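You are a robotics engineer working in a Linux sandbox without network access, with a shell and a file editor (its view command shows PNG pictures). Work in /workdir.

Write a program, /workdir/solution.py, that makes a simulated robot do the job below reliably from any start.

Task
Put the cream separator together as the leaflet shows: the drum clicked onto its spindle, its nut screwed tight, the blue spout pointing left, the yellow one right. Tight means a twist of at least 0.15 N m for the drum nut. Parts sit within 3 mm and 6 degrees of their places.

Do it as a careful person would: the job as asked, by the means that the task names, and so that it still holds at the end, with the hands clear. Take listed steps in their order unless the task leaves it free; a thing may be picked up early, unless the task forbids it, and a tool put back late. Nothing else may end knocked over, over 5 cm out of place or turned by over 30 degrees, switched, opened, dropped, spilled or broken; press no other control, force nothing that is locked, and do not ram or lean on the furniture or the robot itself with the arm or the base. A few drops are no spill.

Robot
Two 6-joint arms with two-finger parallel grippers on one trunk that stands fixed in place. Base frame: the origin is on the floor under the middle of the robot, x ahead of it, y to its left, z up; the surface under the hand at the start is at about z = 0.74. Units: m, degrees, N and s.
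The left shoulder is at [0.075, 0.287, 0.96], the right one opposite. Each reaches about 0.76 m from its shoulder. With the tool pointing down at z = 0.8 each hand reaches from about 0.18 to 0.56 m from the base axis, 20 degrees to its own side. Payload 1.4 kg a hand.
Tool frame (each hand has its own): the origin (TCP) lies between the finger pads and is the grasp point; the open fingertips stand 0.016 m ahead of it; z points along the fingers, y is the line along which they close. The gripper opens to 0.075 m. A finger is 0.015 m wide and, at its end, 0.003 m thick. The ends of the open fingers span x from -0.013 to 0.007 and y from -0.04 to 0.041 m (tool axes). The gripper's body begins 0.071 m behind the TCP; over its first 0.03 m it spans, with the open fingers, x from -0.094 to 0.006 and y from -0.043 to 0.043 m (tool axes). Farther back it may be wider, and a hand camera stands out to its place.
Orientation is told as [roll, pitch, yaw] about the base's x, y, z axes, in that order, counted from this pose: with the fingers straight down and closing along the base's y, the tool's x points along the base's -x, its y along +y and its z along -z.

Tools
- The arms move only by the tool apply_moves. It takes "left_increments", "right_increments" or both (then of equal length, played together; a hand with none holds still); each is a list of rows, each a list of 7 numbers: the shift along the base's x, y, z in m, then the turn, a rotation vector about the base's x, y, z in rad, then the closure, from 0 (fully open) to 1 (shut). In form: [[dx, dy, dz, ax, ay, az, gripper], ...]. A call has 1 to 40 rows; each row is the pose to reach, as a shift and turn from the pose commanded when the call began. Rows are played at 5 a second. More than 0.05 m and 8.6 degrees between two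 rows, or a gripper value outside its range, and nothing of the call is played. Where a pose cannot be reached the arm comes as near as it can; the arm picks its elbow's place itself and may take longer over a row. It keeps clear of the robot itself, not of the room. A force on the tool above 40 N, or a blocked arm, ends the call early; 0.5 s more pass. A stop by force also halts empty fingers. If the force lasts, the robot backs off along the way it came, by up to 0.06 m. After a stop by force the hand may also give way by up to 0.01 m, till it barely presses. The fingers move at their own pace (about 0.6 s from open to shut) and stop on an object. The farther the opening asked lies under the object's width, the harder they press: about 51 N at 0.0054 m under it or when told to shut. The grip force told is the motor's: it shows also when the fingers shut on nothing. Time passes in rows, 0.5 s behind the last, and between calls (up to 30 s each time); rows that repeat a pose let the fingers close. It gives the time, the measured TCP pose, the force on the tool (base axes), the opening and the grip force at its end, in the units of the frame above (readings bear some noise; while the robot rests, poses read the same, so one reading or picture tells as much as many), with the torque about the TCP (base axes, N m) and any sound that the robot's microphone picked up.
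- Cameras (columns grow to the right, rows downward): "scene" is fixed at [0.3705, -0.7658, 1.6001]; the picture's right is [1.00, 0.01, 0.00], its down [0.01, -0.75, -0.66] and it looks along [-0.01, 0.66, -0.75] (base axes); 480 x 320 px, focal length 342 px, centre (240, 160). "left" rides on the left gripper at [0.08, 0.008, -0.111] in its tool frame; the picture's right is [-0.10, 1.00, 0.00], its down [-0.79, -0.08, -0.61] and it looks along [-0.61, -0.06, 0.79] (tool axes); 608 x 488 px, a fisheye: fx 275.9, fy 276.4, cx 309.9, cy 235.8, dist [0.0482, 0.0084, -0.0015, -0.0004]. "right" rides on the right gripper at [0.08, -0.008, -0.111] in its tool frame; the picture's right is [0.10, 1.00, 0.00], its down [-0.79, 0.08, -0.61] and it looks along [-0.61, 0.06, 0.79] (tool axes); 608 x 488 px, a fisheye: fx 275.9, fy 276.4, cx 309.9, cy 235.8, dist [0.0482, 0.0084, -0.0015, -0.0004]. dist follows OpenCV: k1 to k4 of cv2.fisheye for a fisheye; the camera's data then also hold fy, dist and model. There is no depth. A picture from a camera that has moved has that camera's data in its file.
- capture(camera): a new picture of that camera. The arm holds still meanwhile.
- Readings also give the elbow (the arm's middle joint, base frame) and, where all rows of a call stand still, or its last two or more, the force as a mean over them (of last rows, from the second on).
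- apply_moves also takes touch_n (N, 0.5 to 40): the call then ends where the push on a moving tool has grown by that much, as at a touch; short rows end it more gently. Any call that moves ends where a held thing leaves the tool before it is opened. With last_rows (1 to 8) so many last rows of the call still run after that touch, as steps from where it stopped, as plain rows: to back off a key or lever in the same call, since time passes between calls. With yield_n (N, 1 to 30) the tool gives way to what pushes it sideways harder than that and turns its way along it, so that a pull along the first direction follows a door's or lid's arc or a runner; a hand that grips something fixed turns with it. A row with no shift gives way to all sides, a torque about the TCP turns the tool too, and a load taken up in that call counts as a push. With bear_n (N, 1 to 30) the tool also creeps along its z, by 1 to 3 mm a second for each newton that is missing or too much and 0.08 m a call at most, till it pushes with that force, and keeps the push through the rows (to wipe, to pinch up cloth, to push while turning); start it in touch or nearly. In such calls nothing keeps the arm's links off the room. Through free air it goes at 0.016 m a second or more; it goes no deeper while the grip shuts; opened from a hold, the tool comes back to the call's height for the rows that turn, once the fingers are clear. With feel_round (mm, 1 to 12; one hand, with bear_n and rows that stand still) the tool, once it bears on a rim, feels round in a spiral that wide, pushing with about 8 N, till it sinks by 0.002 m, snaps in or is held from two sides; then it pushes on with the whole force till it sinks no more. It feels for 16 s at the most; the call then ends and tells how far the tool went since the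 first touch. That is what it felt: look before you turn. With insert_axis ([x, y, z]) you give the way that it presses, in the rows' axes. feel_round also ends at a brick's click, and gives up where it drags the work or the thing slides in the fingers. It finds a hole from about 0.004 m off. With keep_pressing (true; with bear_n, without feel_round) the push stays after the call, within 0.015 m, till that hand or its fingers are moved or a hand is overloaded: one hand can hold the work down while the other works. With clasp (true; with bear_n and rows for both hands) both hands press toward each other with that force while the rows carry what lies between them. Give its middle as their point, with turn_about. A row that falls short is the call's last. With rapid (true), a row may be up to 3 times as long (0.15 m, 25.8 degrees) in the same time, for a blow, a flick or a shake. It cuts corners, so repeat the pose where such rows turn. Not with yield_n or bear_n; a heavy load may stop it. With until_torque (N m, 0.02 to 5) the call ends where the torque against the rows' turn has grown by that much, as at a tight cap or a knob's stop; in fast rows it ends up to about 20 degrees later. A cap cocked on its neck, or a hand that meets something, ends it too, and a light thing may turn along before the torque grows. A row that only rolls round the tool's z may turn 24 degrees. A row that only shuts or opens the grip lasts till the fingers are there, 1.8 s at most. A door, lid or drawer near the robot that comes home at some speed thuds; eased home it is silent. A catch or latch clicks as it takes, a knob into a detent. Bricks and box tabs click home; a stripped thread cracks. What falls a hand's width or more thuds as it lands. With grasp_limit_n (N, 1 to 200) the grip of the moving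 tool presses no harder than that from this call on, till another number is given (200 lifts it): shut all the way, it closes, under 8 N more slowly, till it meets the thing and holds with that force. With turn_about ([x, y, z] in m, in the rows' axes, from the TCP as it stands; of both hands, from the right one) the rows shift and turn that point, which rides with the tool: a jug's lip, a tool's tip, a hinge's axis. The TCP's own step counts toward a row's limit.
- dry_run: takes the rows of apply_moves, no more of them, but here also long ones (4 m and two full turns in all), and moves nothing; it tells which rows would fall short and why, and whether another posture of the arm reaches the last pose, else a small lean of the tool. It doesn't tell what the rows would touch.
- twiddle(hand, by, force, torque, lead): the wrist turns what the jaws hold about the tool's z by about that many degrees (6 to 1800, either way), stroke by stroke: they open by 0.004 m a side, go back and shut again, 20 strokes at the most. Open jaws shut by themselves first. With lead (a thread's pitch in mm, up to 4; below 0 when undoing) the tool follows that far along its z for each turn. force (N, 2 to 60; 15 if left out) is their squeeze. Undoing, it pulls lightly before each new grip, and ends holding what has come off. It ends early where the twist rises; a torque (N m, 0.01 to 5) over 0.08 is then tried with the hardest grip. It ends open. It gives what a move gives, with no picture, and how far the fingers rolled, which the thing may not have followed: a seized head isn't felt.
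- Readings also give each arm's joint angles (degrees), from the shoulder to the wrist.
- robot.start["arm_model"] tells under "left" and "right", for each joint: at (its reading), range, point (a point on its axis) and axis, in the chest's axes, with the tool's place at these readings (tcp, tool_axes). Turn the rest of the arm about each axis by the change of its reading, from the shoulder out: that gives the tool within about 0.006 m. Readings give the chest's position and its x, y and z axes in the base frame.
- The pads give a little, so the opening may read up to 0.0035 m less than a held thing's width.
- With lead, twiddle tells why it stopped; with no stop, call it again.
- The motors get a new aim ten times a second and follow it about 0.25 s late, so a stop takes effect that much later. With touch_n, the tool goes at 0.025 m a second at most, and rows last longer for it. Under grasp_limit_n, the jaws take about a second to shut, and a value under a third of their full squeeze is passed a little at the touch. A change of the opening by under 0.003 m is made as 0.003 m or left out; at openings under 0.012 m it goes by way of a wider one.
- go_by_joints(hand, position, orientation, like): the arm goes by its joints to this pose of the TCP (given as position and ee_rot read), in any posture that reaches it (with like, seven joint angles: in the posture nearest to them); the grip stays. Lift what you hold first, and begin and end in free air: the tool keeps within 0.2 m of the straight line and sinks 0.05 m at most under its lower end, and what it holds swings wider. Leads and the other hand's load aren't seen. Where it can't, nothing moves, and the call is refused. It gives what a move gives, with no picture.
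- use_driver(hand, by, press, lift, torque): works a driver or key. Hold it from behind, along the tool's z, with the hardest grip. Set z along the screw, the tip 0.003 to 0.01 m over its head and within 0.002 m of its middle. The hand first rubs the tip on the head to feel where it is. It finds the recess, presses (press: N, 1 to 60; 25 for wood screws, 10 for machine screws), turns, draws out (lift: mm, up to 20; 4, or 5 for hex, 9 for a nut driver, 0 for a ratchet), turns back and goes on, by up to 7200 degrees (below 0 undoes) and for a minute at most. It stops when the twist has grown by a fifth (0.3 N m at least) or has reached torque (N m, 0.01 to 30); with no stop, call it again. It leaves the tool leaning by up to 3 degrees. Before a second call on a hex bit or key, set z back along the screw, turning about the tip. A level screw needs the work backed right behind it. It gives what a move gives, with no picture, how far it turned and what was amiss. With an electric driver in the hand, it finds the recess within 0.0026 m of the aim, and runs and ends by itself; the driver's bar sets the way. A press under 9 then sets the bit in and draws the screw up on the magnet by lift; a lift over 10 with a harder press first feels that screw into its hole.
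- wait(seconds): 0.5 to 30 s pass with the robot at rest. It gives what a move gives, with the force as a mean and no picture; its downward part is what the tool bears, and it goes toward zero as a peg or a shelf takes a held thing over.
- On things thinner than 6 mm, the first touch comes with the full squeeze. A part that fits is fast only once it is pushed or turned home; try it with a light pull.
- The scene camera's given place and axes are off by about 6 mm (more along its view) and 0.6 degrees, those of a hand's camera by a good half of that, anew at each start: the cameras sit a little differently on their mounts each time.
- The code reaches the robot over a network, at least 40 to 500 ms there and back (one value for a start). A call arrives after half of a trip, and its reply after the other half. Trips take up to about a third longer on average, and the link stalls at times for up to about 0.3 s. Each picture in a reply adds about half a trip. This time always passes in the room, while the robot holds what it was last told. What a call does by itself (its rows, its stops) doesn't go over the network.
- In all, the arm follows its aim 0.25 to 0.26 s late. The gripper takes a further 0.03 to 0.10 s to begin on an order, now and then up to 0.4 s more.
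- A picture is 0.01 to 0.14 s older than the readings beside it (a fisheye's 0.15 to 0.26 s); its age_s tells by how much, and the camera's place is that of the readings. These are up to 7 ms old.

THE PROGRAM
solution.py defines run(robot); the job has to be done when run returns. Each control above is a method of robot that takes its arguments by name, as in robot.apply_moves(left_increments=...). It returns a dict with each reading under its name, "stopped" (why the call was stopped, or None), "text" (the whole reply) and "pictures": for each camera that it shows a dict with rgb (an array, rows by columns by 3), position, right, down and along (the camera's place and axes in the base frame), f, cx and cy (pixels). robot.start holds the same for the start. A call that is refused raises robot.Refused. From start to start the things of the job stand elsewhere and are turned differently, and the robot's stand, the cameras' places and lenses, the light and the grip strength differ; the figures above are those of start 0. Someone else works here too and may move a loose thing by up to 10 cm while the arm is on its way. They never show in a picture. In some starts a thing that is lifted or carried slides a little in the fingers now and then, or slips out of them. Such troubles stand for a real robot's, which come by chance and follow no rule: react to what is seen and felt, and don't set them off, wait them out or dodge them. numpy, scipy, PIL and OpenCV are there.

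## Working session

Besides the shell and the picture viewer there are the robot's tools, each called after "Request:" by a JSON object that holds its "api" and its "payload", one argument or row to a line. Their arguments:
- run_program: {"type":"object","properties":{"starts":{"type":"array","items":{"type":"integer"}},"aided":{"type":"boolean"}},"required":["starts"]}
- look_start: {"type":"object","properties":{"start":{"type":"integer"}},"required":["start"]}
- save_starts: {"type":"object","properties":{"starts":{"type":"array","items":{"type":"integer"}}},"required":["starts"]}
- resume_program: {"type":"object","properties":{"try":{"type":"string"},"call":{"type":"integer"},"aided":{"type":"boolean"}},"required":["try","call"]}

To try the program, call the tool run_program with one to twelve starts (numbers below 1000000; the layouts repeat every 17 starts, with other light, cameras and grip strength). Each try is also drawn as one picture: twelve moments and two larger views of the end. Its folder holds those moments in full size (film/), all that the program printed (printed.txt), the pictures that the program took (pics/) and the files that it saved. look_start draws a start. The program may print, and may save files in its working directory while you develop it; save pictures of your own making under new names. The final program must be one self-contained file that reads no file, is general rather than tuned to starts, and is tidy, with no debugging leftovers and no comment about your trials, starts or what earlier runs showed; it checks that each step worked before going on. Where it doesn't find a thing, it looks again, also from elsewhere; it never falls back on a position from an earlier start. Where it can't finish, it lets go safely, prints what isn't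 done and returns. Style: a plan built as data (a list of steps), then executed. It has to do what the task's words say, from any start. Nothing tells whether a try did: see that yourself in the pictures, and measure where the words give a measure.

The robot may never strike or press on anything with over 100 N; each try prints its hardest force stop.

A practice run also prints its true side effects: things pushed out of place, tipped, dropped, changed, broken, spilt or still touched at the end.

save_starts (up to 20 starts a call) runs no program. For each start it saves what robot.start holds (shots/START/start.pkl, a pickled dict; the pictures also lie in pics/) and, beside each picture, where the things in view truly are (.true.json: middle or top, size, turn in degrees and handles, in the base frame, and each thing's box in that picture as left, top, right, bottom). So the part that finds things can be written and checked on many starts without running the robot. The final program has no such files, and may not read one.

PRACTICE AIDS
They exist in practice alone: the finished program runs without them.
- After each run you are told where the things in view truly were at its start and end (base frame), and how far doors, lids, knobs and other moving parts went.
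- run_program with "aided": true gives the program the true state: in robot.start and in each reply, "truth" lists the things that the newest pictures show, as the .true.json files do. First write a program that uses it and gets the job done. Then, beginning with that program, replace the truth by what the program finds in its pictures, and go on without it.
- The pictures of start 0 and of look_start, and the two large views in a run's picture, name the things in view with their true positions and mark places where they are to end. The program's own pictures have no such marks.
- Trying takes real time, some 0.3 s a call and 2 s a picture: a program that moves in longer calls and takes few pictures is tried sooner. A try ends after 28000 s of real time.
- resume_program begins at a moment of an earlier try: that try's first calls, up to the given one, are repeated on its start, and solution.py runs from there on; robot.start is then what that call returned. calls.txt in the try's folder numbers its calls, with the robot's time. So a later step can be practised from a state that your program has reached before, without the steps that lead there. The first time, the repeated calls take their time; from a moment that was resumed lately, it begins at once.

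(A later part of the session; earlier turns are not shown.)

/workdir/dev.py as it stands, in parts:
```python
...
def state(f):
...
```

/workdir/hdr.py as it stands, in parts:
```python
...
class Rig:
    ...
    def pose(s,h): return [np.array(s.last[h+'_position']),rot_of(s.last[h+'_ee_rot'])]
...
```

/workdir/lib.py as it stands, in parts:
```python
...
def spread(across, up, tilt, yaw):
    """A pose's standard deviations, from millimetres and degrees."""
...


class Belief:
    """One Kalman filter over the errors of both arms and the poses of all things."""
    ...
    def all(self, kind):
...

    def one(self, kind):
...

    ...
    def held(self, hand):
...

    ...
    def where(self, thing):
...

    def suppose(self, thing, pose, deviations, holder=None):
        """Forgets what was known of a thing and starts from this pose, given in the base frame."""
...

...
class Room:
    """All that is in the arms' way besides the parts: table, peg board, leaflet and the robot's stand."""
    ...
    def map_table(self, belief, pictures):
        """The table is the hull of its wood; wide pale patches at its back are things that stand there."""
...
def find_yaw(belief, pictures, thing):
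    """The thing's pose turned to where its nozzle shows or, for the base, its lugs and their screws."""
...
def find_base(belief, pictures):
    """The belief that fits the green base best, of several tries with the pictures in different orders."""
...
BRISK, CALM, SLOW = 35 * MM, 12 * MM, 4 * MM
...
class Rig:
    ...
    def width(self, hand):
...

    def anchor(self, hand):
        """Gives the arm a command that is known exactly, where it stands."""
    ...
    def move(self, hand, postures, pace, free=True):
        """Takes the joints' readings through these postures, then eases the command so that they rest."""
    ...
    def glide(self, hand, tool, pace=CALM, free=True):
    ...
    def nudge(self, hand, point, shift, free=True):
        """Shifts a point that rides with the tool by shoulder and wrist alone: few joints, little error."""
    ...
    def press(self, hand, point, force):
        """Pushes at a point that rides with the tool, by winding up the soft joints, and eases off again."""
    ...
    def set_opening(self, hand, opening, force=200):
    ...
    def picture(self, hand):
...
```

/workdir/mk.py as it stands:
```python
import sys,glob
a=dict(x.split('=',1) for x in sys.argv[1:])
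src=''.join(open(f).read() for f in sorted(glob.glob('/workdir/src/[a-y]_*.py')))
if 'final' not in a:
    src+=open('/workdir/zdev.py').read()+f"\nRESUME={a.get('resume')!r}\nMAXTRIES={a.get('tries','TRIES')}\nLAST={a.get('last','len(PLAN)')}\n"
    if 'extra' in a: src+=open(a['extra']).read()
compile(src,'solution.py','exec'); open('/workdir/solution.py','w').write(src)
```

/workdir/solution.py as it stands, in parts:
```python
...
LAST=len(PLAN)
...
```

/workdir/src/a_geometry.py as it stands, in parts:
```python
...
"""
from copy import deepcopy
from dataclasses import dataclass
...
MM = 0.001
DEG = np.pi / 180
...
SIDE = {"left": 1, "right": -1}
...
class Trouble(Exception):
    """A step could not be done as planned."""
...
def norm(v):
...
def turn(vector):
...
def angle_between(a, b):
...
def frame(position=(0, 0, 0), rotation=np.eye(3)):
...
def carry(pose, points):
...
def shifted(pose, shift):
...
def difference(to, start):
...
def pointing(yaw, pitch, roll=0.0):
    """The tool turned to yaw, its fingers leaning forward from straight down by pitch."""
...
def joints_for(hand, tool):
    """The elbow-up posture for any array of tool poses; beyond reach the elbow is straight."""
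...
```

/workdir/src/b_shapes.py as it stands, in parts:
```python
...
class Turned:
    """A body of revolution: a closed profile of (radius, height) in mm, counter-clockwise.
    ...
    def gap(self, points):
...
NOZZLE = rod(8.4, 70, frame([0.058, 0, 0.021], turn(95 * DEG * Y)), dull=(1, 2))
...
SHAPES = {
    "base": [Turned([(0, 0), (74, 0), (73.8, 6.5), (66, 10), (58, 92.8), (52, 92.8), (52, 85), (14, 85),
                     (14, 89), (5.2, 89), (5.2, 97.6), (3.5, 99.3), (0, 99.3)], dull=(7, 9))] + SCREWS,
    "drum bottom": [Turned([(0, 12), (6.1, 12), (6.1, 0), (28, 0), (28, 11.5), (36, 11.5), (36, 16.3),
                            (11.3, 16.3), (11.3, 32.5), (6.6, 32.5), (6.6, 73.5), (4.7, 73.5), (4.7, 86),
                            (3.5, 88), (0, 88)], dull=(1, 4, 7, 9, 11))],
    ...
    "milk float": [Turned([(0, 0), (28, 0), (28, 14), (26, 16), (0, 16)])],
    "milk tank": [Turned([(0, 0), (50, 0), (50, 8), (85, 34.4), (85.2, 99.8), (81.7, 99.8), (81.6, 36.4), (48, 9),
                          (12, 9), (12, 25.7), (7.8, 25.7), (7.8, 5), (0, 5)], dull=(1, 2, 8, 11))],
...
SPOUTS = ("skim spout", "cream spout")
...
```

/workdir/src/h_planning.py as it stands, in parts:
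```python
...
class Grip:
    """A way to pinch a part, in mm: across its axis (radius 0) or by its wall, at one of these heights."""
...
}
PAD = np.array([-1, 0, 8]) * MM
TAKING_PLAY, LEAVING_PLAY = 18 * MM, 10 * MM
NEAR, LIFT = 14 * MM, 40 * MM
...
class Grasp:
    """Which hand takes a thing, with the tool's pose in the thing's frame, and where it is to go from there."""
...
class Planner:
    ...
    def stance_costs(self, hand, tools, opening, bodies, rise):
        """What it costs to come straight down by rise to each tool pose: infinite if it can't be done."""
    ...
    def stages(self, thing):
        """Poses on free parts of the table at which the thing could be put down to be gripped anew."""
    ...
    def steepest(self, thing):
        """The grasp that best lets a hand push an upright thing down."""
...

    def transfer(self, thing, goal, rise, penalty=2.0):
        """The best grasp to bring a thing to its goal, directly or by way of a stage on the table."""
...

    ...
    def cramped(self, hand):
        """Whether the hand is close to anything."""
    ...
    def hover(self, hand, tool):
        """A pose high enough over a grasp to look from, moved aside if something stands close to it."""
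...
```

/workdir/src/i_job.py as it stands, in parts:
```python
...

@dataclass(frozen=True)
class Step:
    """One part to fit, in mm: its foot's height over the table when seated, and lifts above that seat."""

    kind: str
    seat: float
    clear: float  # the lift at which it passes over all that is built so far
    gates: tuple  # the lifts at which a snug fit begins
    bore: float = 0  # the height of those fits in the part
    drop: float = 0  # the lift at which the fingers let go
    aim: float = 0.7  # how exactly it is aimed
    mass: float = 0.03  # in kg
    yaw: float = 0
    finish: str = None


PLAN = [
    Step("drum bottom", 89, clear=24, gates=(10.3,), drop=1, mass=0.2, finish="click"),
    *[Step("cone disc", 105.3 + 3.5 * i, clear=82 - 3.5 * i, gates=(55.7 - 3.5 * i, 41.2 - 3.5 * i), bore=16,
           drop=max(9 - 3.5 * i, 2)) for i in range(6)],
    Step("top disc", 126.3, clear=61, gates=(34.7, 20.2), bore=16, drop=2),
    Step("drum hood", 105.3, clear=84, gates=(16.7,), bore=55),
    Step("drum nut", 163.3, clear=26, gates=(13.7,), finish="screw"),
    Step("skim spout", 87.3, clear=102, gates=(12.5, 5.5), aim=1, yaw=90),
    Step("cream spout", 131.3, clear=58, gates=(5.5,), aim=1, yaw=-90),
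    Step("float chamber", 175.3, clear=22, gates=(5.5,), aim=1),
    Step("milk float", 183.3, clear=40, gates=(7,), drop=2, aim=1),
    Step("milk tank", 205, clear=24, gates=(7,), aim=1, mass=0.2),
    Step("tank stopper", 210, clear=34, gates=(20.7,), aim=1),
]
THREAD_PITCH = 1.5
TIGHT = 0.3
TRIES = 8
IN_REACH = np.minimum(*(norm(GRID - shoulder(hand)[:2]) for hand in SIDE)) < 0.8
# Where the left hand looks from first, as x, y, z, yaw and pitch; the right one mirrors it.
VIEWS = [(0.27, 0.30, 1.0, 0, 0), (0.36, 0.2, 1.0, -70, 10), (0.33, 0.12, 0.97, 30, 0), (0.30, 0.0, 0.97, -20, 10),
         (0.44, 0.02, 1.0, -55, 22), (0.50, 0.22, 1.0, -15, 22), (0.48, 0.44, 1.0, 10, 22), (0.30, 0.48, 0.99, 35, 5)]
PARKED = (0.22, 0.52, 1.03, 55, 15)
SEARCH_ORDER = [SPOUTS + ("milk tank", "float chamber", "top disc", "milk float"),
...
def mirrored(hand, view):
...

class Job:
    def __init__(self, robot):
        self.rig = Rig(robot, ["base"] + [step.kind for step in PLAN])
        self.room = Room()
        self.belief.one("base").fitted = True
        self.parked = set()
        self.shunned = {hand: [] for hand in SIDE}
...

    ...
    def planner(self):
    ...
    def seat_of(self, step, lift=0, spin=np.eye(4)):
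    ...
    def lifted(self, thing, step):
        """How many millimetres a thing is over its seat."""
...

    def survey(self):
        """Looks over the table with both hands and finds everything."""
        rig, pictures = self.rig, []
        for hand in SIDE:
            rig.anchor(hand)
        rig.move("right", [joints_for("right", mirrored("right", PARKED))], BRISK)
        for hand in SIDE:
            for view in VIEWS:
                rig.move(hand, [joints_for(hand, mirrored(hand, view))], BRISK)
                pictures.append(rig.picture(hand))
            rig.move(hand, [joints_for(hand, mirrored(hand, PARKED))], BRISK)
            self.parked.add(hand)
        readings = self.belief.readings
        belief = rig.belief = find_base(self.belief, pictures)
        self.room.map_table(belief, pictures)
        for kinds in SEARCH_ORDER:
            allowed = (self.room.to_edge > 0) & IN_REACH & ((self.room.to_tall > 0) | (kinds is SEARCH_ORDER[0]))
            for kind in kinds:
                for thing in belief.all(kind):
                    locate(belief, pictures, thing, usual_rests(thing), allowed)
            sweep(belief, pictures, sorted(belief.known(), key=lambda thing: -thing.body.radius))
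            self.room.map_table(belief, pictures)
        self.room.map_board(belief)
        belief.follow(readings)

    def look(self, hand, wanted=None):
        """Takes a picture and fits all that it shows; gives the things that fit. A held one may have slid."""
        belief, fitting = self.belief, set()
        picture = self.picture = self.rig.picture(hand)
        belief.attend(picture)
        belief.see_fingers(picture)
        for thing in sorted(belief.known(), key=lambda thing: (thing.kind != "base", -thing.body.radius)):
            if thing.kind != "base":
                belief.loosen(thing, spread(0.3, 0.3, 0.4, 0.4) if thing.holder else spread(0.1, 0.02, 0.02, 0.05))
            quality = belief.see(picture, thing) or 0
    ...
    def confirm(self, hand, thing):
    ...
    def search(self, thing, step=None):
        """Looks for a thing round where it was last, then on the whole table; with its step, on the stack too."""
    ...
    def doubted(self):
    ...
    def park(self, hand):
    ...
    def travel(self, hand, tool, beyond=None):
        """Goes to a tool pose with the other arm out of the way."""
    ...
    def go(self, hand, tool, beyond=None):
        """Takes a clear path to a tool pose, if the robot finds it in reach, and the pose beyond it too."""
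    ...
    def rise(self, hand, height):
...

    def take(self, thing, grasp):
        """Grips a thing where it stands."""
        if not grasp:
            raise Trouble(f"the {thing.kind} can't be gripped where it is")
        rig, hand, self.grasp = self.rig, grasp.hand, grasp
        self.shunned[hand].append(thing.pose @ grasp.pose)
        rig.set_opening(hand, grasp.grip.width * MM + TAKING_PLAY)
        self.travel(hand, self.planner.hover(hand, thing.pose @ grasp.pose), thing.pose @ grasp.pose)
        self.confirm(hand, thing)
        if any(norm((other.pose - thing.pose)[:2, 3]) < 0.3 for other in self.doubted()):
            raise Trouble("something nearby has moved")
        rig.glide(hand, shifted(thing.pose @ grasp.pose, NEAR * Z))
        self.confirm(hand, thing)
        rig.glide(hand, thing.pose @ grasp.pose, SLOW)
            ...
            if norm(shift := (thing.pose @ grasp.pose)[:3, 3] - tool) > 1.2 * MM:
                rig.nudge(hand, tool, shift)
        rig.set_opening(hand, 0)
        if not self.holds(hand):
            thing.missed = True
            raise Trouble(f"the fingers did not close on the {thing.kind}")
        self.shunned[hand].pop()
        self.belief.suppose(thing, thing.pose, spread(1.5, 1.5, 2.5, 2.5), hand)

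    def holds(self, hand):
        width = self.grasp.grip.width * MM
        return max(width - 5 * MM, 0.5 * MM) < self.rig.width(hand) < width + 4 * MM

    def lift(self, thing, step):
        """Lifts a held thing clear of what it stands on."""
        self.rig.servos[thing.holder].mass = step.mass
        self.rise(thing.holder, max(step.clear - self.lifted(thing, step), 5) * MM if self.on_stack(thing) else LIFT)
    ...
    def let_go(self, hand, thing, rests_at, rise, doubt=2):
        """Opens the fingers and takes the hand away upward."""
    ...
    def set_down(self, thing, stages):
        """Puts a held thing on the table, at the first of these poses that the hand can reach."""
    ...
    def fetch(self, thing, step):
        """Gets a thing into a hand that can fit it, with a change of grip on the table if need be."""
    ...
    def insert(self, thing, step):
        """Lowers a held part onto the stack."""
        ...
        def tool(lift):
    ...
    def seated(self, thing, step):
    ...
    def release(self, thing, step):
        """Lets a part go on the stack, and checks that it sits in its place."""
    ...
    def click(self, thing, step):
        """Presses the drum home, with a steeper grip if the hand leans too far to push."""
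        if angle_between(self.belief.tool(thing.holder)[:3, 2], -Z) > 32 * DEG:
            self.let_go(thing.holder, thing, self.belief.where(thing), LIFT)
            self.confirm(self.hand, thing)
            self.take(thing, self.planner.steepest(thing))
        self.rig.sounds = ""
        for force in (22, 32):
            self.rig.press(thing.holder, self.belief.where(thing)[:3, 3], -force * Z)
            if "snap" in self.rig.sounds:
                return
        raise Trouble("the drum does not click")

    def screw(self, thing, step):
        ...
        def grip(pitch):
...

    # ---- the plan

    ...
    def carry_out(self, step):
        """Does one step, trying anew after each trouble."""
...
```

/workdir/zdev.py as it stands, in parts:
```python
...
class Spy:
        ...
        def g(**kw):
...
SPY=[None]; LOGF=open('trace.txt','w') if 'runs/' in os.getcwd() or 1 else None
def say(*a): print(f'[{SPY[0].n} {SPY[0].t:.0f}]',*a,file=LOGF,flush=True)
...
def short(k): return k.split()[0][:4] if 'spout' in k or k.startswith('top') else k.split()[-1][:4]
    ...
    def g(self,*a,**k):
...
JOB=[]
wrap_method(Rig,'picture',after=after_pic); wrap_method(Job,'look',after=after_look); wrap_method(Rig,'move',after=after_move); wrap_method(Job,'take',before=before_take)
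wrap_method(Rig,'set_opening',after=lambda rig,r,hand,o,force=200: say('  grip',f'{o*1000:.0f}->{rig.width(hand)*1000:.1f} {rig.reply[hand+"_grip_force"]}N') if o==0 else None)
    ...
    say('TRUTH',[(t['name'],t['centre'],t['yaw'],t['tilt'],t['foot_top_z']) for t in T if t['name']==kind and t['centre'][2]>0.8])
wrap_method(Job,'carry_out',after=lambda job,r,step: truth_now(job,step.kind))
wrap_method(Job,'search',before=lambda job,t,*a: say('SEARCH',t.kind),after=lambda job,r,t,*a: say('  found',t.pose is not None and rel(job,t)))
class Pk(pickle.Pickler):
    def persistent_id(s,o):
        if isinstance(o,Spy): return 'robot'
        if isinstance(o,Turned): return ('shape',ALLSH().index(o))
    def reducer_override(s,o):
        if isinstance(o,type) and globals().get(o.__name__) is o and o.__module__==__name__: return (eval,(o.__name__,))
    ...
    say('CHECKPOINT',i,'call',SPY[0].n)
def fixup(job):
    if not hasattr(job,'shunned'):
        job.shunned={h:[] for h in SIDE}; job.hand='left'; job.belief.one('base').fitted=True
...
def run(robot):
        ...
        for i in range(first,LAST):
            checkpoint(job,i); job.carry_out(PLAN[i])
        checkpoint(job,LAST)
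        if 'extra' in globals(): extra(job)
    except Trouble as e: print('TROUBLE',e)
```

```bash
cd /workdir && cp -r src src_bak1 && python3 - <<'E'
import re
def sub(f,a,b,n=1):
    s=open(f).read(); assert s.count(a)>=1,(f,a); assert n==0 or s.count(a)==n,(f,a,s.count(a)); open(f,'w').write(s.replace(a,b))
f='src/b_shapes.py'
s=open(f).read()
i=s.index('    "milk tank": [Turned('); j=s.index('}\nSPOUTS')
s=s[:i]+'''    "milk tank": [Turned([(0, 0), (50, 0), (50, 6), (55, 6), (85.1, 34.4), (85.1, 100), (81.7, 100), (81.7, 36.2),
                          (52.4, 8), (11.8, 8), (11.8, 25.8), (7.5, 25.8), (7.5, 8), (0, 8)], dull=(1, 2, 3, 9, 12))],
    "tank stopper": [Turned([(0, 0), (5.6, 0), (5.6, 99), (10.9, 104), (10.9, 120.5), (8.5, 123), (0, 123)],
                            dull=(2, 4))],
'''+s[j:]
open(f,'w').write(s)

f='src/h_planning.py'
sub(f,'PAD = np.array','NOZZLE_GRIP = Grip(0, (), 16.8)\nPAD = np.array')
sub(f,'''    def transfer(self, thing, goal''','''    def fork(self, thing):
        """The grasp that best puts the fingers on either side of a spout's nozzle."""
        pad = carry(NOZZLE.place, 0.75 * NOZZLE.height * Z)
        rotations = [turn(roll * DEG * X) @ pointing(yaw * DEG, pitch * DEG)
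                     for roll in (0, -25, 25) for yaw in (0, 180) for pitch in range(-60, 61, 15)]
        poses = np.array([frame(pad - rotation @ PAD, rotation) for rotation in rotations])
        opening, bodies = NOZZLE_GRIP.width * MM + TAKING_PLAY, self.belief.bodies(but=None)
        costs = {hand: self.stance_costs(hand, thing.pose @ poses, opening, bodies, LIFT) + np.abs(poses[:, 2, 1])
                 for hand in SIDE}
        hand = min(SIDE, key=lambda hand: costs[hand].min())
        if np.isfinite(costs[hand].min()):
            return Grasp(costs[hand].min(), hand, NOZZLE_GRIP, poses[costs[hand].argmin()])

    def transfer(self, thing, goal''')

f='src/i_job.py'
s=open(f).read()
i=s.index('@dataclass(frozen=True)\nclass Step'); j=s.index('THREAD_PITCH')
s=s[:i]+'''@dataclass(frozen=True)
class Part:
    """A part to fit, in mm: its foot's height over the table when seated, and lifts above that seat."""

    kind: str
    seat: float
    clear: float  # the lift at which it passes over all that is built so far
    gates: tuple  # the lifts at which a snug fit begins
    bore: float = 0  # the height of those fits in the part
    drop: float = 0  # the lift at which the fingers let go
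    aim: float = 0.7  # how exactly it is aimed
    mass: float = 0.03  # in kg
    yaw: float = 0
    finish: str = None  # what makes it fast


SKIM = Part("skim spout", 87.3, clear=102, gates=(12.5, 5.5), aim=1, yaw=90)
CREAM = Part("cream spout", 131.3, clear=58, gates=(5.5,), aim=1, yaw=-90)
PLAN = [
    ("fit", Part("drum bottom", 89, clear=24, gates=(10.3,), drop=1, mass=0.2, finish="click")),
    *[("fit", Part("cone disc", 105.3 + 3.5 * i, clear=82 - 3.5 * i, gates=(55.7 - 3.5 * i, 41.2 - 3.5 * i), bore=16,
                   drop=max(9 - 3.5 * i, 2))) for i in range(6)],
    ("fit", Part("top disc", 126.3, clear=61, gates=(34.7, 20.2), bore=16, drop=2)),
    ("fit", Part("drum hood", 105.3, clear=84, gates=(16.7,), bore=55)),
    ("fit", Part("drum nut", 163.3, clear=26, gates=(13.7,), finish="screw")),
    ("fit", SKIM),
    ("aim", SKIM),
    ("fit", CREAM),
    ("aim", CREAM),
    ("fit", Part("float chamber", 175.3, clear=22, gates=(5.5,), aim=1)),
    ("fit", Part("milk float", 184, clear=39, gates=(6.3,), drop=1.5, aim=1)),
    ("fit", Part("milk tank", 205.2, clear=24, gates=(6.5,), aim=1, mass=0.2)),
    ("fit", Part("tank stopper", 213.2, clear=31, gates=(17.8,), aim=1, finish="plug")),
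    ("aim", SKIM),
    ("aim", CREAM),
]
'''+s[j:]
s=s.replace('[step.kind for step in PLAN]','[part.kind for action, part in PLAN if action == "fit"]')
head,body=s[:s.index('class Job')],s[s.index('class Job'):]
body=re.sub(r'\bstep\b','part',body)
open(f,'w').write(head+body)

sub(f,'''    def survey(self):
        """Looks over the table with both hands and finds everything."""
        rig, pictures = self.rig, []
        for hand in SIDE:
            rig.anchor(hand)
        rig.move("right", [joints_for("right", mirrored("right", PARKED))], BRISK)
        for hand in SIDE:
            for view in VIEWS:
                rig.move(hand, [joints_for(hand, mirrored(hand, view))], BRISK)
                pictures.append(rig.picture(hand))
            rig.move(hand, [joints_for(hand, mirrored(hand, PARKED))], BRISK)
            self.parked.add(hand)
        readings = self.belief.readings
        belief = rig.belief = find_base(self.belief, pictures)
        self.room.map_table(belief, pictures)
''','''    def survey(self):
        """Looks over the table with both hands, from other places if need be, and finds everything."""
        rig = self.rig
        for hand in SIDE:
            rig.anchor(hand)
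        rig.move("right", [joints_for("right", mirrored("right", PARKED))], BRISK)
        for offset in VIEW_OFFSETS:
            pictures = []
            for hand in SIDE:
                for view in VIEWS:
                    rig.move(hand, [joints_for(hand, mirrored(hand, np.add(view, offset)))], BRISK)
                    pictures.append(rig.picture(hand))
                rig.move(hand, [joints_for(hand, mirrored(hand, PARKED))], BRISK)
                self.parked.add(hand)
            try:
                self.chart(pictures)
                break
            except Trouble as trouble:
                print(f"Looking again: {trouble}")
                rig.belief, self.room = Belief([thing.kind for thing in self.belief.things]), Room()
                rig.take(rig.reply)
        else:
            raise Trouble("the separator's base and peg board were not found")
        for thing in self.belief.things:
            if thing.pose is None:
                self.search(thing)

    def chart(self, pictures):
        """Finds the base, the table and the parts in the pictures of a survey."""
        readings = self.belief.readings
        belief = self.rig.belief = find_base(self.belief, pictures)
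        belief.one("base").fitted = True
        self.room.map_table(belief, pictures)
''')
sub(f,'        self.belief.one("base").fitted = True\n        self.parked = set()','        self.parked = set()')
sub(f,'PARKED = (','VIEW_OFFSETS = [(0, 0, 0, 0, 0), (-0.03, 0.03, 0.01, 8, 5), (-0.02, -0.02, -0.01, -8, 8)]\nPARKED = (')
sub(f,'with its part, on the stack too','with its part given, on the stack too')

sub(f,'''    def take(self, thing, grasp):
        """Grips a thing where it stands."""
        if not grasp:
            raise Trouble(f"the {thing.kind} can't be gripped where it is")
        rig, hand, self.grasp = self.rig, grasp.hand, grasp
        self.shunned[hand].append(thing.pose @ grasp.pose)
        rig.set_opening(hand, grasp.grip.width * MM + TAKING_PLAY)
        self.travel(hand, self.planner.hover(hand, thing.pose @ grasp.pose), thing.pose @ grasp.pose)
        self.confirm(hand, thing)
        if any(norm((other.pose - thing.pose)[:2, 3]) < 0.3 for other in self.doubted()):
            raise Trouble("something nearby has moved")
        rig.glide(hand, shifted(thing.pose @ grasp.pose, NEAR * Z))
''','''    def approach(self, thing, grasp):
        """Brings the open fingers over a grasp, and looks."""
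        if not grasp:
            raise Trouble(f"the {thing.kind} can't be gripped where it is")
        hand, self.grasp = grasp.hand, grasp
        self.shunned[hand].append(thing.pose @ grasp.pose)
        self.rig.set_opening(hand, grasp.grip.width * MM + TAKING_PLAY)
        self.travel(hand, self.planner.hover(hand, thing.pose @ grasp.pose), thing.pose @ grasp.pose)
        self.confirm(hand, thing)

    def straddle(self, thing, grasp):
        """Lowers the open fingers round a thing."""
        rig, hand = self.rig, grasp.hand
        rig.glide(hand, shifted(thing.pose @ grasp.pose, NEAR * Z))
''')
sub(f,'''                rig.nudge(hand, tool, shift)
        rig.set_opening(hand, 0)
        if not self.holds(hand):
            thing.missed = True
            raise Trouble(f"the fingers did not close on the {thing.kind}")
        self.shunned[hand].pop()
        self.belief.suppose(thing, thing.pose, spread(1.5, 1.5, 2.5, 2.5), hand)
''','''                rig.nudge(hand, tool, shift)

    def take(self, thing, grasp):
        """Grips a thing where it stands."""
        self.approach(thing, grasp)
        if any(norm((other.pose - thing.pose)[:2, 3]) < 0.3 for other in self.doubted()):
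            raise Trouble("something nearby has moved")
        self.straddle(thing, grasp)
        self.rig.set_opening(grasp.hand, 0)
        if not self.holds(grasp.hand):
            thing.missed = True
            raise Trouble(f"the fingers did not close on the {thing.kind}")
        self.shunned[grasp.hand].pop()
        self.belief.suppose(thing, thing.pose, spread(1.5, 1.5, 2.5, 2.5), grasp.hand)
''')
sub(f,'''        self.shunned[hand].append(tool(part.drop))
''','''        self.shunned[hand].append(tool(part.drop))
        rig.sounds = ""
''')
sub(f,'''        if angle_between(self.belief.tool(thing.holder)[:3, 2], -Z) > 32 * DEG:
            self.let_go(thing.holder, thing, self.belief.where(thing), LIFT)
            self.confirm(self.hand, thing)
            self.take(thing, self.planner.steepest(thing))
        self.rig.sounds = ""
        for force in (22, 32):
            self.rig.press(thing.holder, self.belief.where(thing)[:3, 3], -force * Z)
            if "snap" in self.rig.sounds:
                return
        raise Trouble("the drum does not click")
''','''        if "snap" not in self.rig.sounds and angle_between(self.belief.tool(thing.holder)[:3, 2], -Z) > 32 * DEG:
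            self.let_go(thing.holder, thing, self.belief.where(thing), LIFT)
            self.confirm(self.hand, thing)
            self.take(thing, self.planner.steepest(thing))
        for force in PUSHES[1:]:
            if "snap" not in self.rig.sounds:
                self.rig.press(thing.holder, self.belief.where(thing)[:3, 3], -force * Z)
        if "snap" not in self.rig.sounds:
            raise Trouble("the drum does not click")

    def plug(self, thing, part):
        """Pushes the stopper ever harder, till it is down and goes no farther."""
        for force in PUSHES:
            before = self.lifted(thing, part)
            self.rig.press(thing.holder, self.belief.where(thing)[:3, 3], -force * Z)
            if before - 1 < self.lifted(thing, part) < 3:
                break
        self.confirm(thing.holder, thing)
        if self.lifted(thing, part) > 4:
            raise Trouble("the stopper does not go home")
''')
sub(f,'TRIES = 8','PUSHES = (14, 22, 30, 36)\nTRIES = 8')
s=open(f).read()
s=s[:s.index('    # ---- the plan')]+'''    def assemble(self, thing, part):
        """Puts a thing in its place."""
        if not thing.holder:
            for other in self.doubted() + [thing] * (thing.pose is None):
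                self.search(other, part if other is thing else None)
            if thing.pose is None:
                raise Trouble(f"the {thing.kind} was not found")
            if self.seated(thing, part) and not part.finish:
                return
            self.fetch(thing, part)
        self.insert(thing, part)
        if part.finish:
            getattr(self, part.finish)(thing, part)
        self.release(thing, part)

    def swing(self, thing, part):
        """Looks at a spout's nozzle from close by; if it is off its direction, swings it there between the fingers."""
        rig, grasp = self.rig, self.planner.fork(thing)
        self.approach(thing, grasp)
        for _ in range(4):
            self.belief.suppose(thing, find_yaw(self.belief, [self.picture], thing), spread(0.5, 0.5, 0.5, 2))
            self.confirm(grasp.hand, thing)
            if abs(difference(thing.pose, self.seat_of(part))[5]) < 2.5 * DEG:
                return
            self.straddle(thing, grasp)
            rig.set_opening(grasp.hand, (grasp.grip.width + 2) * MM)
            rig.glide(grasp.hand, self.seat_of(part) @ grasp.pose, SLOW, free=False)
            self.let_go(grasp.hand, thing, self.seat_of(part), LIFT)
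            self.look(grasp.hand)
        raise Trouble(f"the {thing.kind} does not point its way")

    def recover(self, thing, part, regrip):
        """Gets the hand clear after a trouble, with the thing if it still has it."""
        hand = self.hand
        if thing.holder and not self.holds(hand):
            self.belief.suppose(thing, self.belief.where(thing), spread(5, 5, 5, 5))
            self.rig.servos[hand].mass, thing.missed = 0, True
        if thing.holder:
            self.lift(thing, part)
            if regrip:
                self.set_down(thing, self.planner.stages(thing))
        elif hand and hand not in self.parked:
            if self.rig.closure[hand] == 1:
                self.rig.set_opening(hand, self.rig.width(hand) + TAKING_PLAY)
            if self.planner.cramped(hand):
                self.rise(hand, LIFT)

    def persist(self, work, thing, part):
        """Does a piece of work, trying anew after each trouble."""
        for attempt in range(TRIES):
            try:
                if attempt:
                    self.recover(thing, part, regrip=attempt % 2 == 0)
                work(thing, part)
                self.shunned = {hand: [] for hand in SIDE}
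                return
            except self.troubles as trouble:
                print(f"{part.kind}: {trouble}")
        raise Trouble(f"the {part.kind} failed {TRIES} times")

    # ---- the plan's actions

    def fit(self, part):
        thing = min((thing for thing in self.belief.all(part.kind) if not thing.fitted), key=lambda thing: thing.pose is None)
        self.persist(self.assemble, thing, part)
        thing.fitted = True

    def aim(self, part):
        self.persist(self.swing, self.belief.one(part.kind), part)

    def withdraw(self):
        """Puts down what is still held and takes both hands clear."""
        for hand in sorted(SIDE, key=lambda hand: hand != self.hand):
            thing = self.belief.held(hand)
            with suppress(*self.troubles):
                if thing and self.holds(hand):
                    self.set_down(thing, self.planner.stages(thing))
            with suppress(*self.troubles):
                if thing and thing.holder:
                    self.unload(thing)
            with suppress(*self.troubles):
                self.park(hand)

    def unload(self, thing):
        """Lowers a held thing straight onto whatever is under it and lets it go."""
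        hand, bodies = thing.holder, self.belief.bodies(but=thing)
        skin = carry(self.belief.where(thing), thing.body.skin(8 * MM))
        depth = next(depth for depth in np.arange(0, 1, 2 * MM) if self.room.gap(skin - (depth + 2 * MM) * Z, bodies).min() < 0)
        with suppress(*self.troubles):
            self.rise(hand, -depth)
        self.let_go(hand, thing, self.belief.where(thing), LIFT)


def run(robot):
    job, steps = Job(robot), list(PLAN)
    try:
        job.survey()
        while steps:
            action, part = steps[0]
            getattr(job, action)(part)
            steps.pop(0)
        print("The separator is assembled.")
    except job.troubles as trouble:
        print(f"Stopped: {trouble}. Not done: " + ", ".join(f"{action} the {part.kind}" for action, part in steps))
    finally:
        job.withdraw()
'''
open(f,'w').write(s)
sub(f,'        self.room = Room()\n','        self.room = Room()\n        self.troubles = Trouble, robot.Refused, np.linalg.LinAlgError\n')
sub('src/a_geometry.py','from copy import deepcopy','from contextlib import suppress\nfrom copy import deepcopy')

f='zdev.py'
sub(f,"wrap_method(Job,'carry_out',after=lambda job,r,step: truth_now(job,step.kind))","wrap_method(Job,'persist',after=lambda job,r,w,t,step: truth_now(job,step.kind))")
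sub(f,"wrap_method(Job,'take',before=before_take)","wrap_method(Job,'approach',before=before_take)")
sub(f,"checkpoint(job,i); job.carry_out(PLAN[i])","checkpoint(job,i); getattr(job,PLAN[i][0])(PLAN[i][1])")
sub(f,"    except Trouble as e: print('TROUBLE',e)","    except job.troubles as e: print('TROUBLE',e)\n    if LAST==len(PLAN): job.withdraw(); truth_all(job)")
sub(f,"def fixup(job):\n","def truth_all(job):\n    if 'truth' in SPY[0].start: say('END',[(short(t['name']),t['yaw'],t['tilt'],t['foot_top_z'][0]) for t in SPY[0].capture(camera='scene')['truth'] if t['name'] in SHAPES])\ndef fixup(job):\n    job.troubles=(Trouble,SPY[0].Refused,np.linalg.LinAlgError)\n")
sub(f,"        if isinstance(o,Spy): return 'robot'\n","        if isinstance(o,Spy): return 'robot'\n        if o is SPY[0].Refused: return 'robot'\n")
E
cat > t23.py <<'E'
from dev import *
job=state('035_start6/state16.pkl'); B=job.belief
P0={t:t.pose.copy() for t in B.things}; b0=B.one('base').pose[:3,3].copy()
for x,y in [(0.34,0.03),(0.36,0.08),(0.40,-0.025),(0.455,0.085),(0.51,-0.025),(0.52,0.08)]:
    for t in B.things: t.pose=shifted(P0[t],np.array([x,y,b0[2]])-b0)
    for k in SPOUTS:
        t=B.one(k); t0=time.time(); g=job.planner.fork(t)
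        if g is None: print(x,y,k,None); continue
        T=t.pose@g.pose; B.readings[g.hand].width=0.035
        print(x,y,k,g.hand,round(g.cost,2),T[:3,2],joints_for(g.hand,T)/DEG,(job.planner.hover(g.hand,T)-T)[:3,3]*1000,round(time.time()-t0,2))
E
python3 t23.py
```

```text
0.34 0.03 skim spout left 0.55 [-0.01 -0.71 -0.71] [  1.26  22.58 130.99  26.17  45.12  90.23] [ 0.  0. 50.] 0.32
0.34 0.03 cream spout right 0.67 [-0.01  0.86 -0.51] [ 17.88   7.65 130.2   15.57  34.46 -58.81] [ 0.  0. 50.] 0.07
0.36 0.08 skim spout left 0.5 [-0.01 -0.71 -0.71] [ -8.18  28.25 121.83  38.95  45.84  77.02] [ 0.  0. 50.] 0.06
0.36 0.08 cream spout right 0.58 [-0.01  0.86 -0.51] [ 25.    13.8  124.11   7.15  38.11 -48.45] [ 0.  0. 50.] 0.05
0.4 -0.025 skim spout left 0.73 [-0.02 -0.86 -0.5 ] [ 13.97  25.44 117.92  15.55  32.53 -65.53] [ 0.  0. 50.] 0.07
0.4 -0.025 cream spout right 0.55 [-0.01  0.7  -0.71] [  1.97  25.4  112.55  40.88  45.41  91.59] [ 0.  0. 50.] 0.07
0.455 0.085 skim spout left 0.5 [-0.01 -0.71 -0.71] [-6.96 43.81 93.7  50.34 45.66 78.71] [ 0.  0. 50.] 0.06
0.455 0.085 cream spout right 0.64 [-0.01  0.86 -0.51] [ 20.18  31.67  96.99  21.86  35.54 -55.26] [ 0.  0. 50.] 0.06
0.51 -0.025 skim spout left 0.61 [-0.01 -0.71 -0.71] [ 7.68 51.13 79.77 42.49 45.5  99.25] [ 0.  0. 50.] 0.06
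0.51 -0.025 cream spout right 0.55 [-0.01  0.7  -0.71] [ 1.49 47.3  75.51 56.5  45.4  90.92] [ 0.  0. 50.] 0.07
0.52 0.08 skim spout left 0.53 [-0.01 -0.71 -0.71] [-5.38 56.7  69.01 60.6  45.47 80.9 ] [ 0.  0. 50.] 0.06
0.52 0.08 cream spout right 0.69 [-0.01  0.86 -0.51] [ 16.97  45.47  73.03  36.12  34.06 -60.26] [ 0.  0. 50.] 0.06
```

```bash
cd /workdir && python3 mk.py
```

```text
(no output)
```

Request:
{"api": "run_program", "payload": {
  "starts": [1,2],
  "aided": true
}}

```text
start 1: the program ran to its end; ended at 1393 s after 684 calls; force stops 0; side effects: none; picture: runs/036_start1/film.png
truly, at the start (base frame, m): cone disc middle [0.374, -0.136, 0.771], turned -92.0 degrees; cone disc middle [0.371, -0.224, 0.771], turned -92.0 degrees; cone disc middle [0.368, -0.312, 0.771], turned -92.0 degrees; cone disc middle [0.462, -0.139, 0.771], turned -92.0 degrees; cone disc middle [0.459, -0.227, 0.771], turned -92.0 degrees; cone disc middle [0.456, -0.315, 0.771], turned -92.0 degrees; top disc middle [0.55, -0.142, 0.777], turned -92.0 degrees; drum hood middle [0.33, 0.14, 0.769], turned -90.0 degrees; skim spout middle [0.335, 0.297, 0.765], turned 90.0 degrees; cream spout middle [0.48, 0.289, 0.765], turned 90.0 degrees; float chamber middle [0.481, 0.475, 0.758], turned -89.0 degrees; milk float middle [0.347, 0.063, 0.748], turned 90.0 degrees; milk tank middle [0.668, 0.198, 0.79], turned -32.0 degrees; tank stopper middle [0.544, -0.318, 0.813], turned -92.0 degrees; drum bottom middle [0.331, -0.028, 0.784], turned -92.0 degrees; drum nut middle [0.575, 0.003, 0.746], turned -129.0 degrees
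truly, at the end (base frame, m): skim spout middle [0.455, 0.118, 0.852], turned 88.0 degrees; cream spout middle [0.453, 0.04, 0.896], turned -89.0 degrees; float chamber middle [0.452, 0.078, 0.933], turned -163.0 degrees; milk tank middle [0.453, 0.079, 0.995], turned -51.0 degrees; tank stopper middle [0.451, 0.077, 1.015], turned -65.0 degrees
cream spout: the left arm finds no clear way
tank stopper: the right arm was stopped: stopped in row 10 (right hand): the arm was blocked; the commanded pose is now the measured one
cream spout: the cream spout is not where it was
cream spout: the cream spout is not where it was

start 2: the program ran to its end; ended at 1433 s after 611 calls; force stops 0; side effects: none; picture: runs/036_start2/film.png
truly, at the start (base frame, m): cone disc middle [0.23, -0.248, 0.771], turned -78.0 degrees; cone disc middle [0.249, -0.334, 0.771], turned -78.0 degrees; cone disc middle [0.268, -0.42, 0.771], turned -78.0 degrees; cone disc middle [0.316, -0.229, 0.771], turned -78.0 degrees; cone disc middle [0.335, -0.315, 0.771], turned -78.0 degrees; cone disc middle [0.354, -0.401, 0.771], turned -78.0 degrees; top disc middle [0.402, -0.21, 0.777], turned -78.0 degrees; drum hood middle [0.455, -0.019, 0.769], turned -156.0 degrees; skim spout middle [0.234, 0.207, 0.765], turned 89.0 degrees; cream spout middle [0.397, 0.27, 0.765], turned 92.0 degrees; float chamber middle [0.41, 0.458, 0.758], turned 168.0 degrees; milk float middle [0.191, -0.004, 0.748], turned -85.0 degrees; milk tank middle [0.625, 0.27, 0.79], turned 131.0 degrees; tank stopper middle [0.44, -0.382, 0.813], turned -78.0 degrees; drum bottom middle [0.215, -0.091, 0.784], turned -90.0 degrees; drum nut middle [0.488, -0.128, 0.746], turned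 -175.0 degrees
truly, at the end (base frame, m): skim spout middle [0.356, 0.069, 0.852], turned 89.0 degrees; cream spout middle [0.356, -0.009, 0.896], turned -89.0 degrees; float chamber middle [0.355, 0.031, 0.933], turned 92.0 degrees; milk float middle [0.191, -0.004, 0.748], turned -85.0 degrees; milk tank middle [0.625, 0.27, 0.79], turned 131.0 degrees; tank stopper middle [0.44, -0.382, 0.813], turned -78.0 degrees; drum bottom middle [0.355, 0.03, 0.873], turned -2.0 degrees; drum nut middle [0.355, 0.03, 0.91], turned -143.0 degrees; drying board middle [0.335, -0.315, 0.762], turned -78.0 degrees
drum bottom: the drum bottom is not where it was
drum bottom: the drum bottom is not where it was
drum bottom: the drum bottom is not where it was
drum bottom: the drum bottom is not where it was
drum bottom: the drum bottom is not where it was
drum bottom: the left arm was stopped: out of reach
cone disc: the left arm was stopped: out of reach
milk float: the milk float can't be gripped where it is
milk float: the milk float can't be gripped where it is
milk float: the milk float can't be gripped where it is
milk float: the milk float can't be gripped where it is
milk float: the milk float can't be gripped where it is
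milk float: the milk float can't be gripped where it is
milk float: the milk float can't be gripped where it is
milk float: the milk float can't be gripped where it is
TROUBLE the milk float failed 8 times
```

```bash
cd /workdir; cat > rep.py <<'E'
import sys,glob,re
for a in sys.argv[1:]:
    for d in sorted(glob.glob(f'/workdir/runs/{a}_*')):
        print('==',d.split('/')[-1]); L=open(d+'/trace.txt').read().split('\n')
        for l in L:
            if re.search('PRINT|SEARCH|found|NOTE|FORCE|RUB|END|DRY|survey|STAGE',l): print(l[:260])
        print(' '.join(m[1]+':'+m[2] for l in L if (m:=re.search(r'TAKE \S+ (\S{2})\S* \S+ cost(\S+)',l))), '| last',L[-2][:14])
E
python3 rep.py 036
```

```text
== 036_start1
[37 85] survey [454.5  83.1 739.9] []
[56 141] NOTE heard: snap
[56 141]   FORCE [ 1.6 -0.7 18. ]
[468 986] PRINT cream spout: the left arm finds no clear way
[585 1227] NOTE stops so far: 1 | stopped in row 10 (right hand): the arm was blocked; the commanded pose is now the measured one
[586 1228] NOTE stops so far: 1
[586 1228] PRINT tank stopper: the right arm was stopped: stopped in row 10 (right hand): the arm was blocked; the commanded pose is now the measured one
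[587 1230] NOTE stops so far: 1
[590 1234] NOTE stops so far: 1
[592 1236] NOTE stops so far: 1
[593 1238] NOTE stops so far: 1
[594 1240] NOTE stops so far: 1
[595 1242] NOTE stops so far: 1
[596 1244] NOTE stops so far: 1
[597 1246] NOTE stops so far: 1
[598 1247] NOTE stops so far: 1
[600 1249] NOTE stops so far: 1
[601 1252] NOTE stops so far: 1
[603 1253] NOTE stops so far: 1
[605 1261] NOTE stops so far: 1
[607 1266] NOTE stops so far: 1
[610 1270] NOTE stops so far: 1
[612 1272] NOTE stops so far: 1
[613 1274] NOTE stops so far: 1
[614 1276] NOTE stops so far: 1
[615 1277] NOTE stops so far: 1
[616 1280] NOTE stops so far: 1
[617 1281] NOTE stops so far: 1
[618 1284] NOTE stops so far: 1
[622 1286] NOTE stops so far: 1
[624 1292] NOTE stops so far: 1
[626 1299] NOTE stops so far: 1
[629 1303] NOTE stops so far: 1
[631 1306] NOTE stops so far: 1
[632 1308] NOTE stops so far: 1
[633 1309] NOTE stops so far: 1
[634 1315] NOTE stops so far: 1
[635 1317] NOTE stops so far: 1
[636 1319] NOTE stops so far: 1
[639 1323] NOTE stops so far: 1
[641 1325] NOTE stops so far: 1
[642 1327] NOTE stops so far: 1
[643 1329] NOTE stops so far: 1
[644 1330] NOTE stops so far: 1
[645 1333] NOTE stops so far: 1
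[646 1334] NOTE stops so far: 1
[647 1337] NOTE stops so far: 1
[650 1341] NOTE stops so far: 1
[652 1343] NOTE stops so far: 1
[653 1345] NOTE stops so far: 1
[654 1346] NOTE stops so far: 1
[655 1348] NOTE stops so far: 1
[656 1351] NOTE stops so far: 1
[657 1352] NOTE stops so far: 1
[658 1355] NOTE stops so far: 1
[660 1355] PRINT cream spout: the cream spout is not where it was
[661 1357] NOTE stops so far: 1
[663 1361] NOTE stops so far: 1
[664 1361] PRINT cream spout: the cream spout is not where it was
[665 1363] NOTE stops so far: 1
[667 1368] NOTE stops so far: 1
[670 1371] NOTE stops so far: 1
[672 1374] NOTE stops so far: 1
[673 1376] NOTE stops so far: 1
[674 1377] NOTE stops so far: 1
[675 1378] NOTE stops so far: 1
[676 1381] NOTE stops so far: 1
[677 1382] NOTE stops so far: 1
[678 1385] NOTE stops so far: 1
[683 1393] NOTE stops so far: 1
[684 1393] END [('skim', 88.0, 0, 0.827), ('crea', -89.0, 0, 0.871), ('cham', -163.0, 0, 0.915), ('tank', -51.0, 0, 0.945), ('stop', -65.0, 2, 0.953)]
bo:0.4 di:0.4 di:0.8 di:0.7 di:0.4 di:0.5 di:0.4 di:0.5 ho:0.0 nu:0.8 sp:0.2 sp:0.1 sp:0.7 sp:0.2 ch:0.6 fl:0.9 ta:1.1 st:0.9 sp:0.5 sp:0.7 sp:0.8 sp:1.2 | last [684 1393] END
== 036_start2
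[37 93] survey [341.6  32.5 739.9] []
[41 124] PRINT drum bottom: the drum bottom is not where it was
[41 124] SEARCH drum bottom
[55 155]   found [-138.8 -121.6    0.3] tilt[ 0.  -0.1] yaw0
[55 155] SEARCH milk float
[69 185]   found [-164.1  -35.    12. ] tilt[ 0.1 -0. ] yaw-0
[75 202] PRINT drum bottom: the drum bottom is not where it was
[75 202] SEARCH drum bottom
[89 234]   found [-139.5 -121.5    0.3] tilt[ 0.1 -0. ] yaw0
[89 234] SEARCH milk float
[103 261]   found [-164.   -34.4   12.1] tilt[ 0.1 -0. ] yaw0
[109 280] PRINT drum bottom: the drum bottom is not where it was
[109 280] SEARCH drum bottom
[123 311]   found [-139.1 -121.6    0.3] tilt[ 0.1 -0.1] yaw0
[123 311] SEARCH milk float
[137 342]   found [-164.3  -35.    12.1] tilt[ 0.1 -0. ] yaw-0
[143 359] PRINT drum bottom: the drum bottom is not where it was
[143 359] SEARCH drum bottom
[157 390]   found [-139.1 -121.5    0.3] tilt[ 0.1 -0.1] yaw-0
[163 403] PRINT drum bottom: the drum bottom is not where it was
[164 406] SEARCH drum bottom
[178 437]   found [-139.4 -121.5    0.3] tilt[ 0.1 -0.1] yaw0
[188 463] NOTE left hand out of reach, approached as far as the arm can: row 2 (row 2: the arm would meet the robot's body; short by 0.005 m and 0.0 degrees)
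[189 464] PRINT drum bottom: the left arm was stopped: out of reach
[209 506]   FORCE [-1.4 -0.6 17.3]
[211 511] NOTE heard: snap
[211 511]   FORCE [-1.  -0.6 24. ]
[220 531] NOTE left hand out of reach, approached as far as the arm can: row 4 (row 4: the arm would meet the robot's body; short by 0.007 m and 0.0 degrees)
[221 532] PRINT cone disc: the left arm was stopped: out of reach
[607 1406] PRINT milk float: the milk float can't be gripped where it is
[608 1412] PRINT milk float: the milk float can't be gripped where it is
[608 1412] PRINT milk float: the milk float can't be gripped where it is
[608 1412] PRINT milk float: the milk float can't be gripped where it is
[608 1412] PRINT milk float: the milk float can't be gripped where it is
[608 1412] PRINT milk float: the milk float can't be gripped where it is
[608 1412] PRINT milk float: the milk float can't be gripped where it is
[608 1412] PRINT milk float: the milk float can't be gripped where it is
[608 1412] PRINT TROUBLE the milk float failed 8 times
[611 1433] END [('hood', -125.0, 0, 0.845), ('skim', 89.0, 0, 0.827), ('crea', -89.0, 0, 0.871), ('cham', 92.0, 0, 0.915), ('floa', -85.0, 0, 0.74), ('tank', 131.0, 0, 0.74), ('stop', -78.0, 0, 0.752), ('bott', -2.0, 0, 0.829), ('nut', -143.0, 0, 0.903)]
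bo:0.5 bo:0.5 bo:0.6 bo:0.6 bo:0.7 bo:0.7 bo:0.8 di:0.6 di:0.6 di:0.3 di:0.6 di:0.2 di:0.1 di:0.1 di:0.1 ho:0.0 nu:0.3 sp:0.2 sp:0.1 sp:0.4 sp:0.0 ch:0.6 | last [611 1433] END
```

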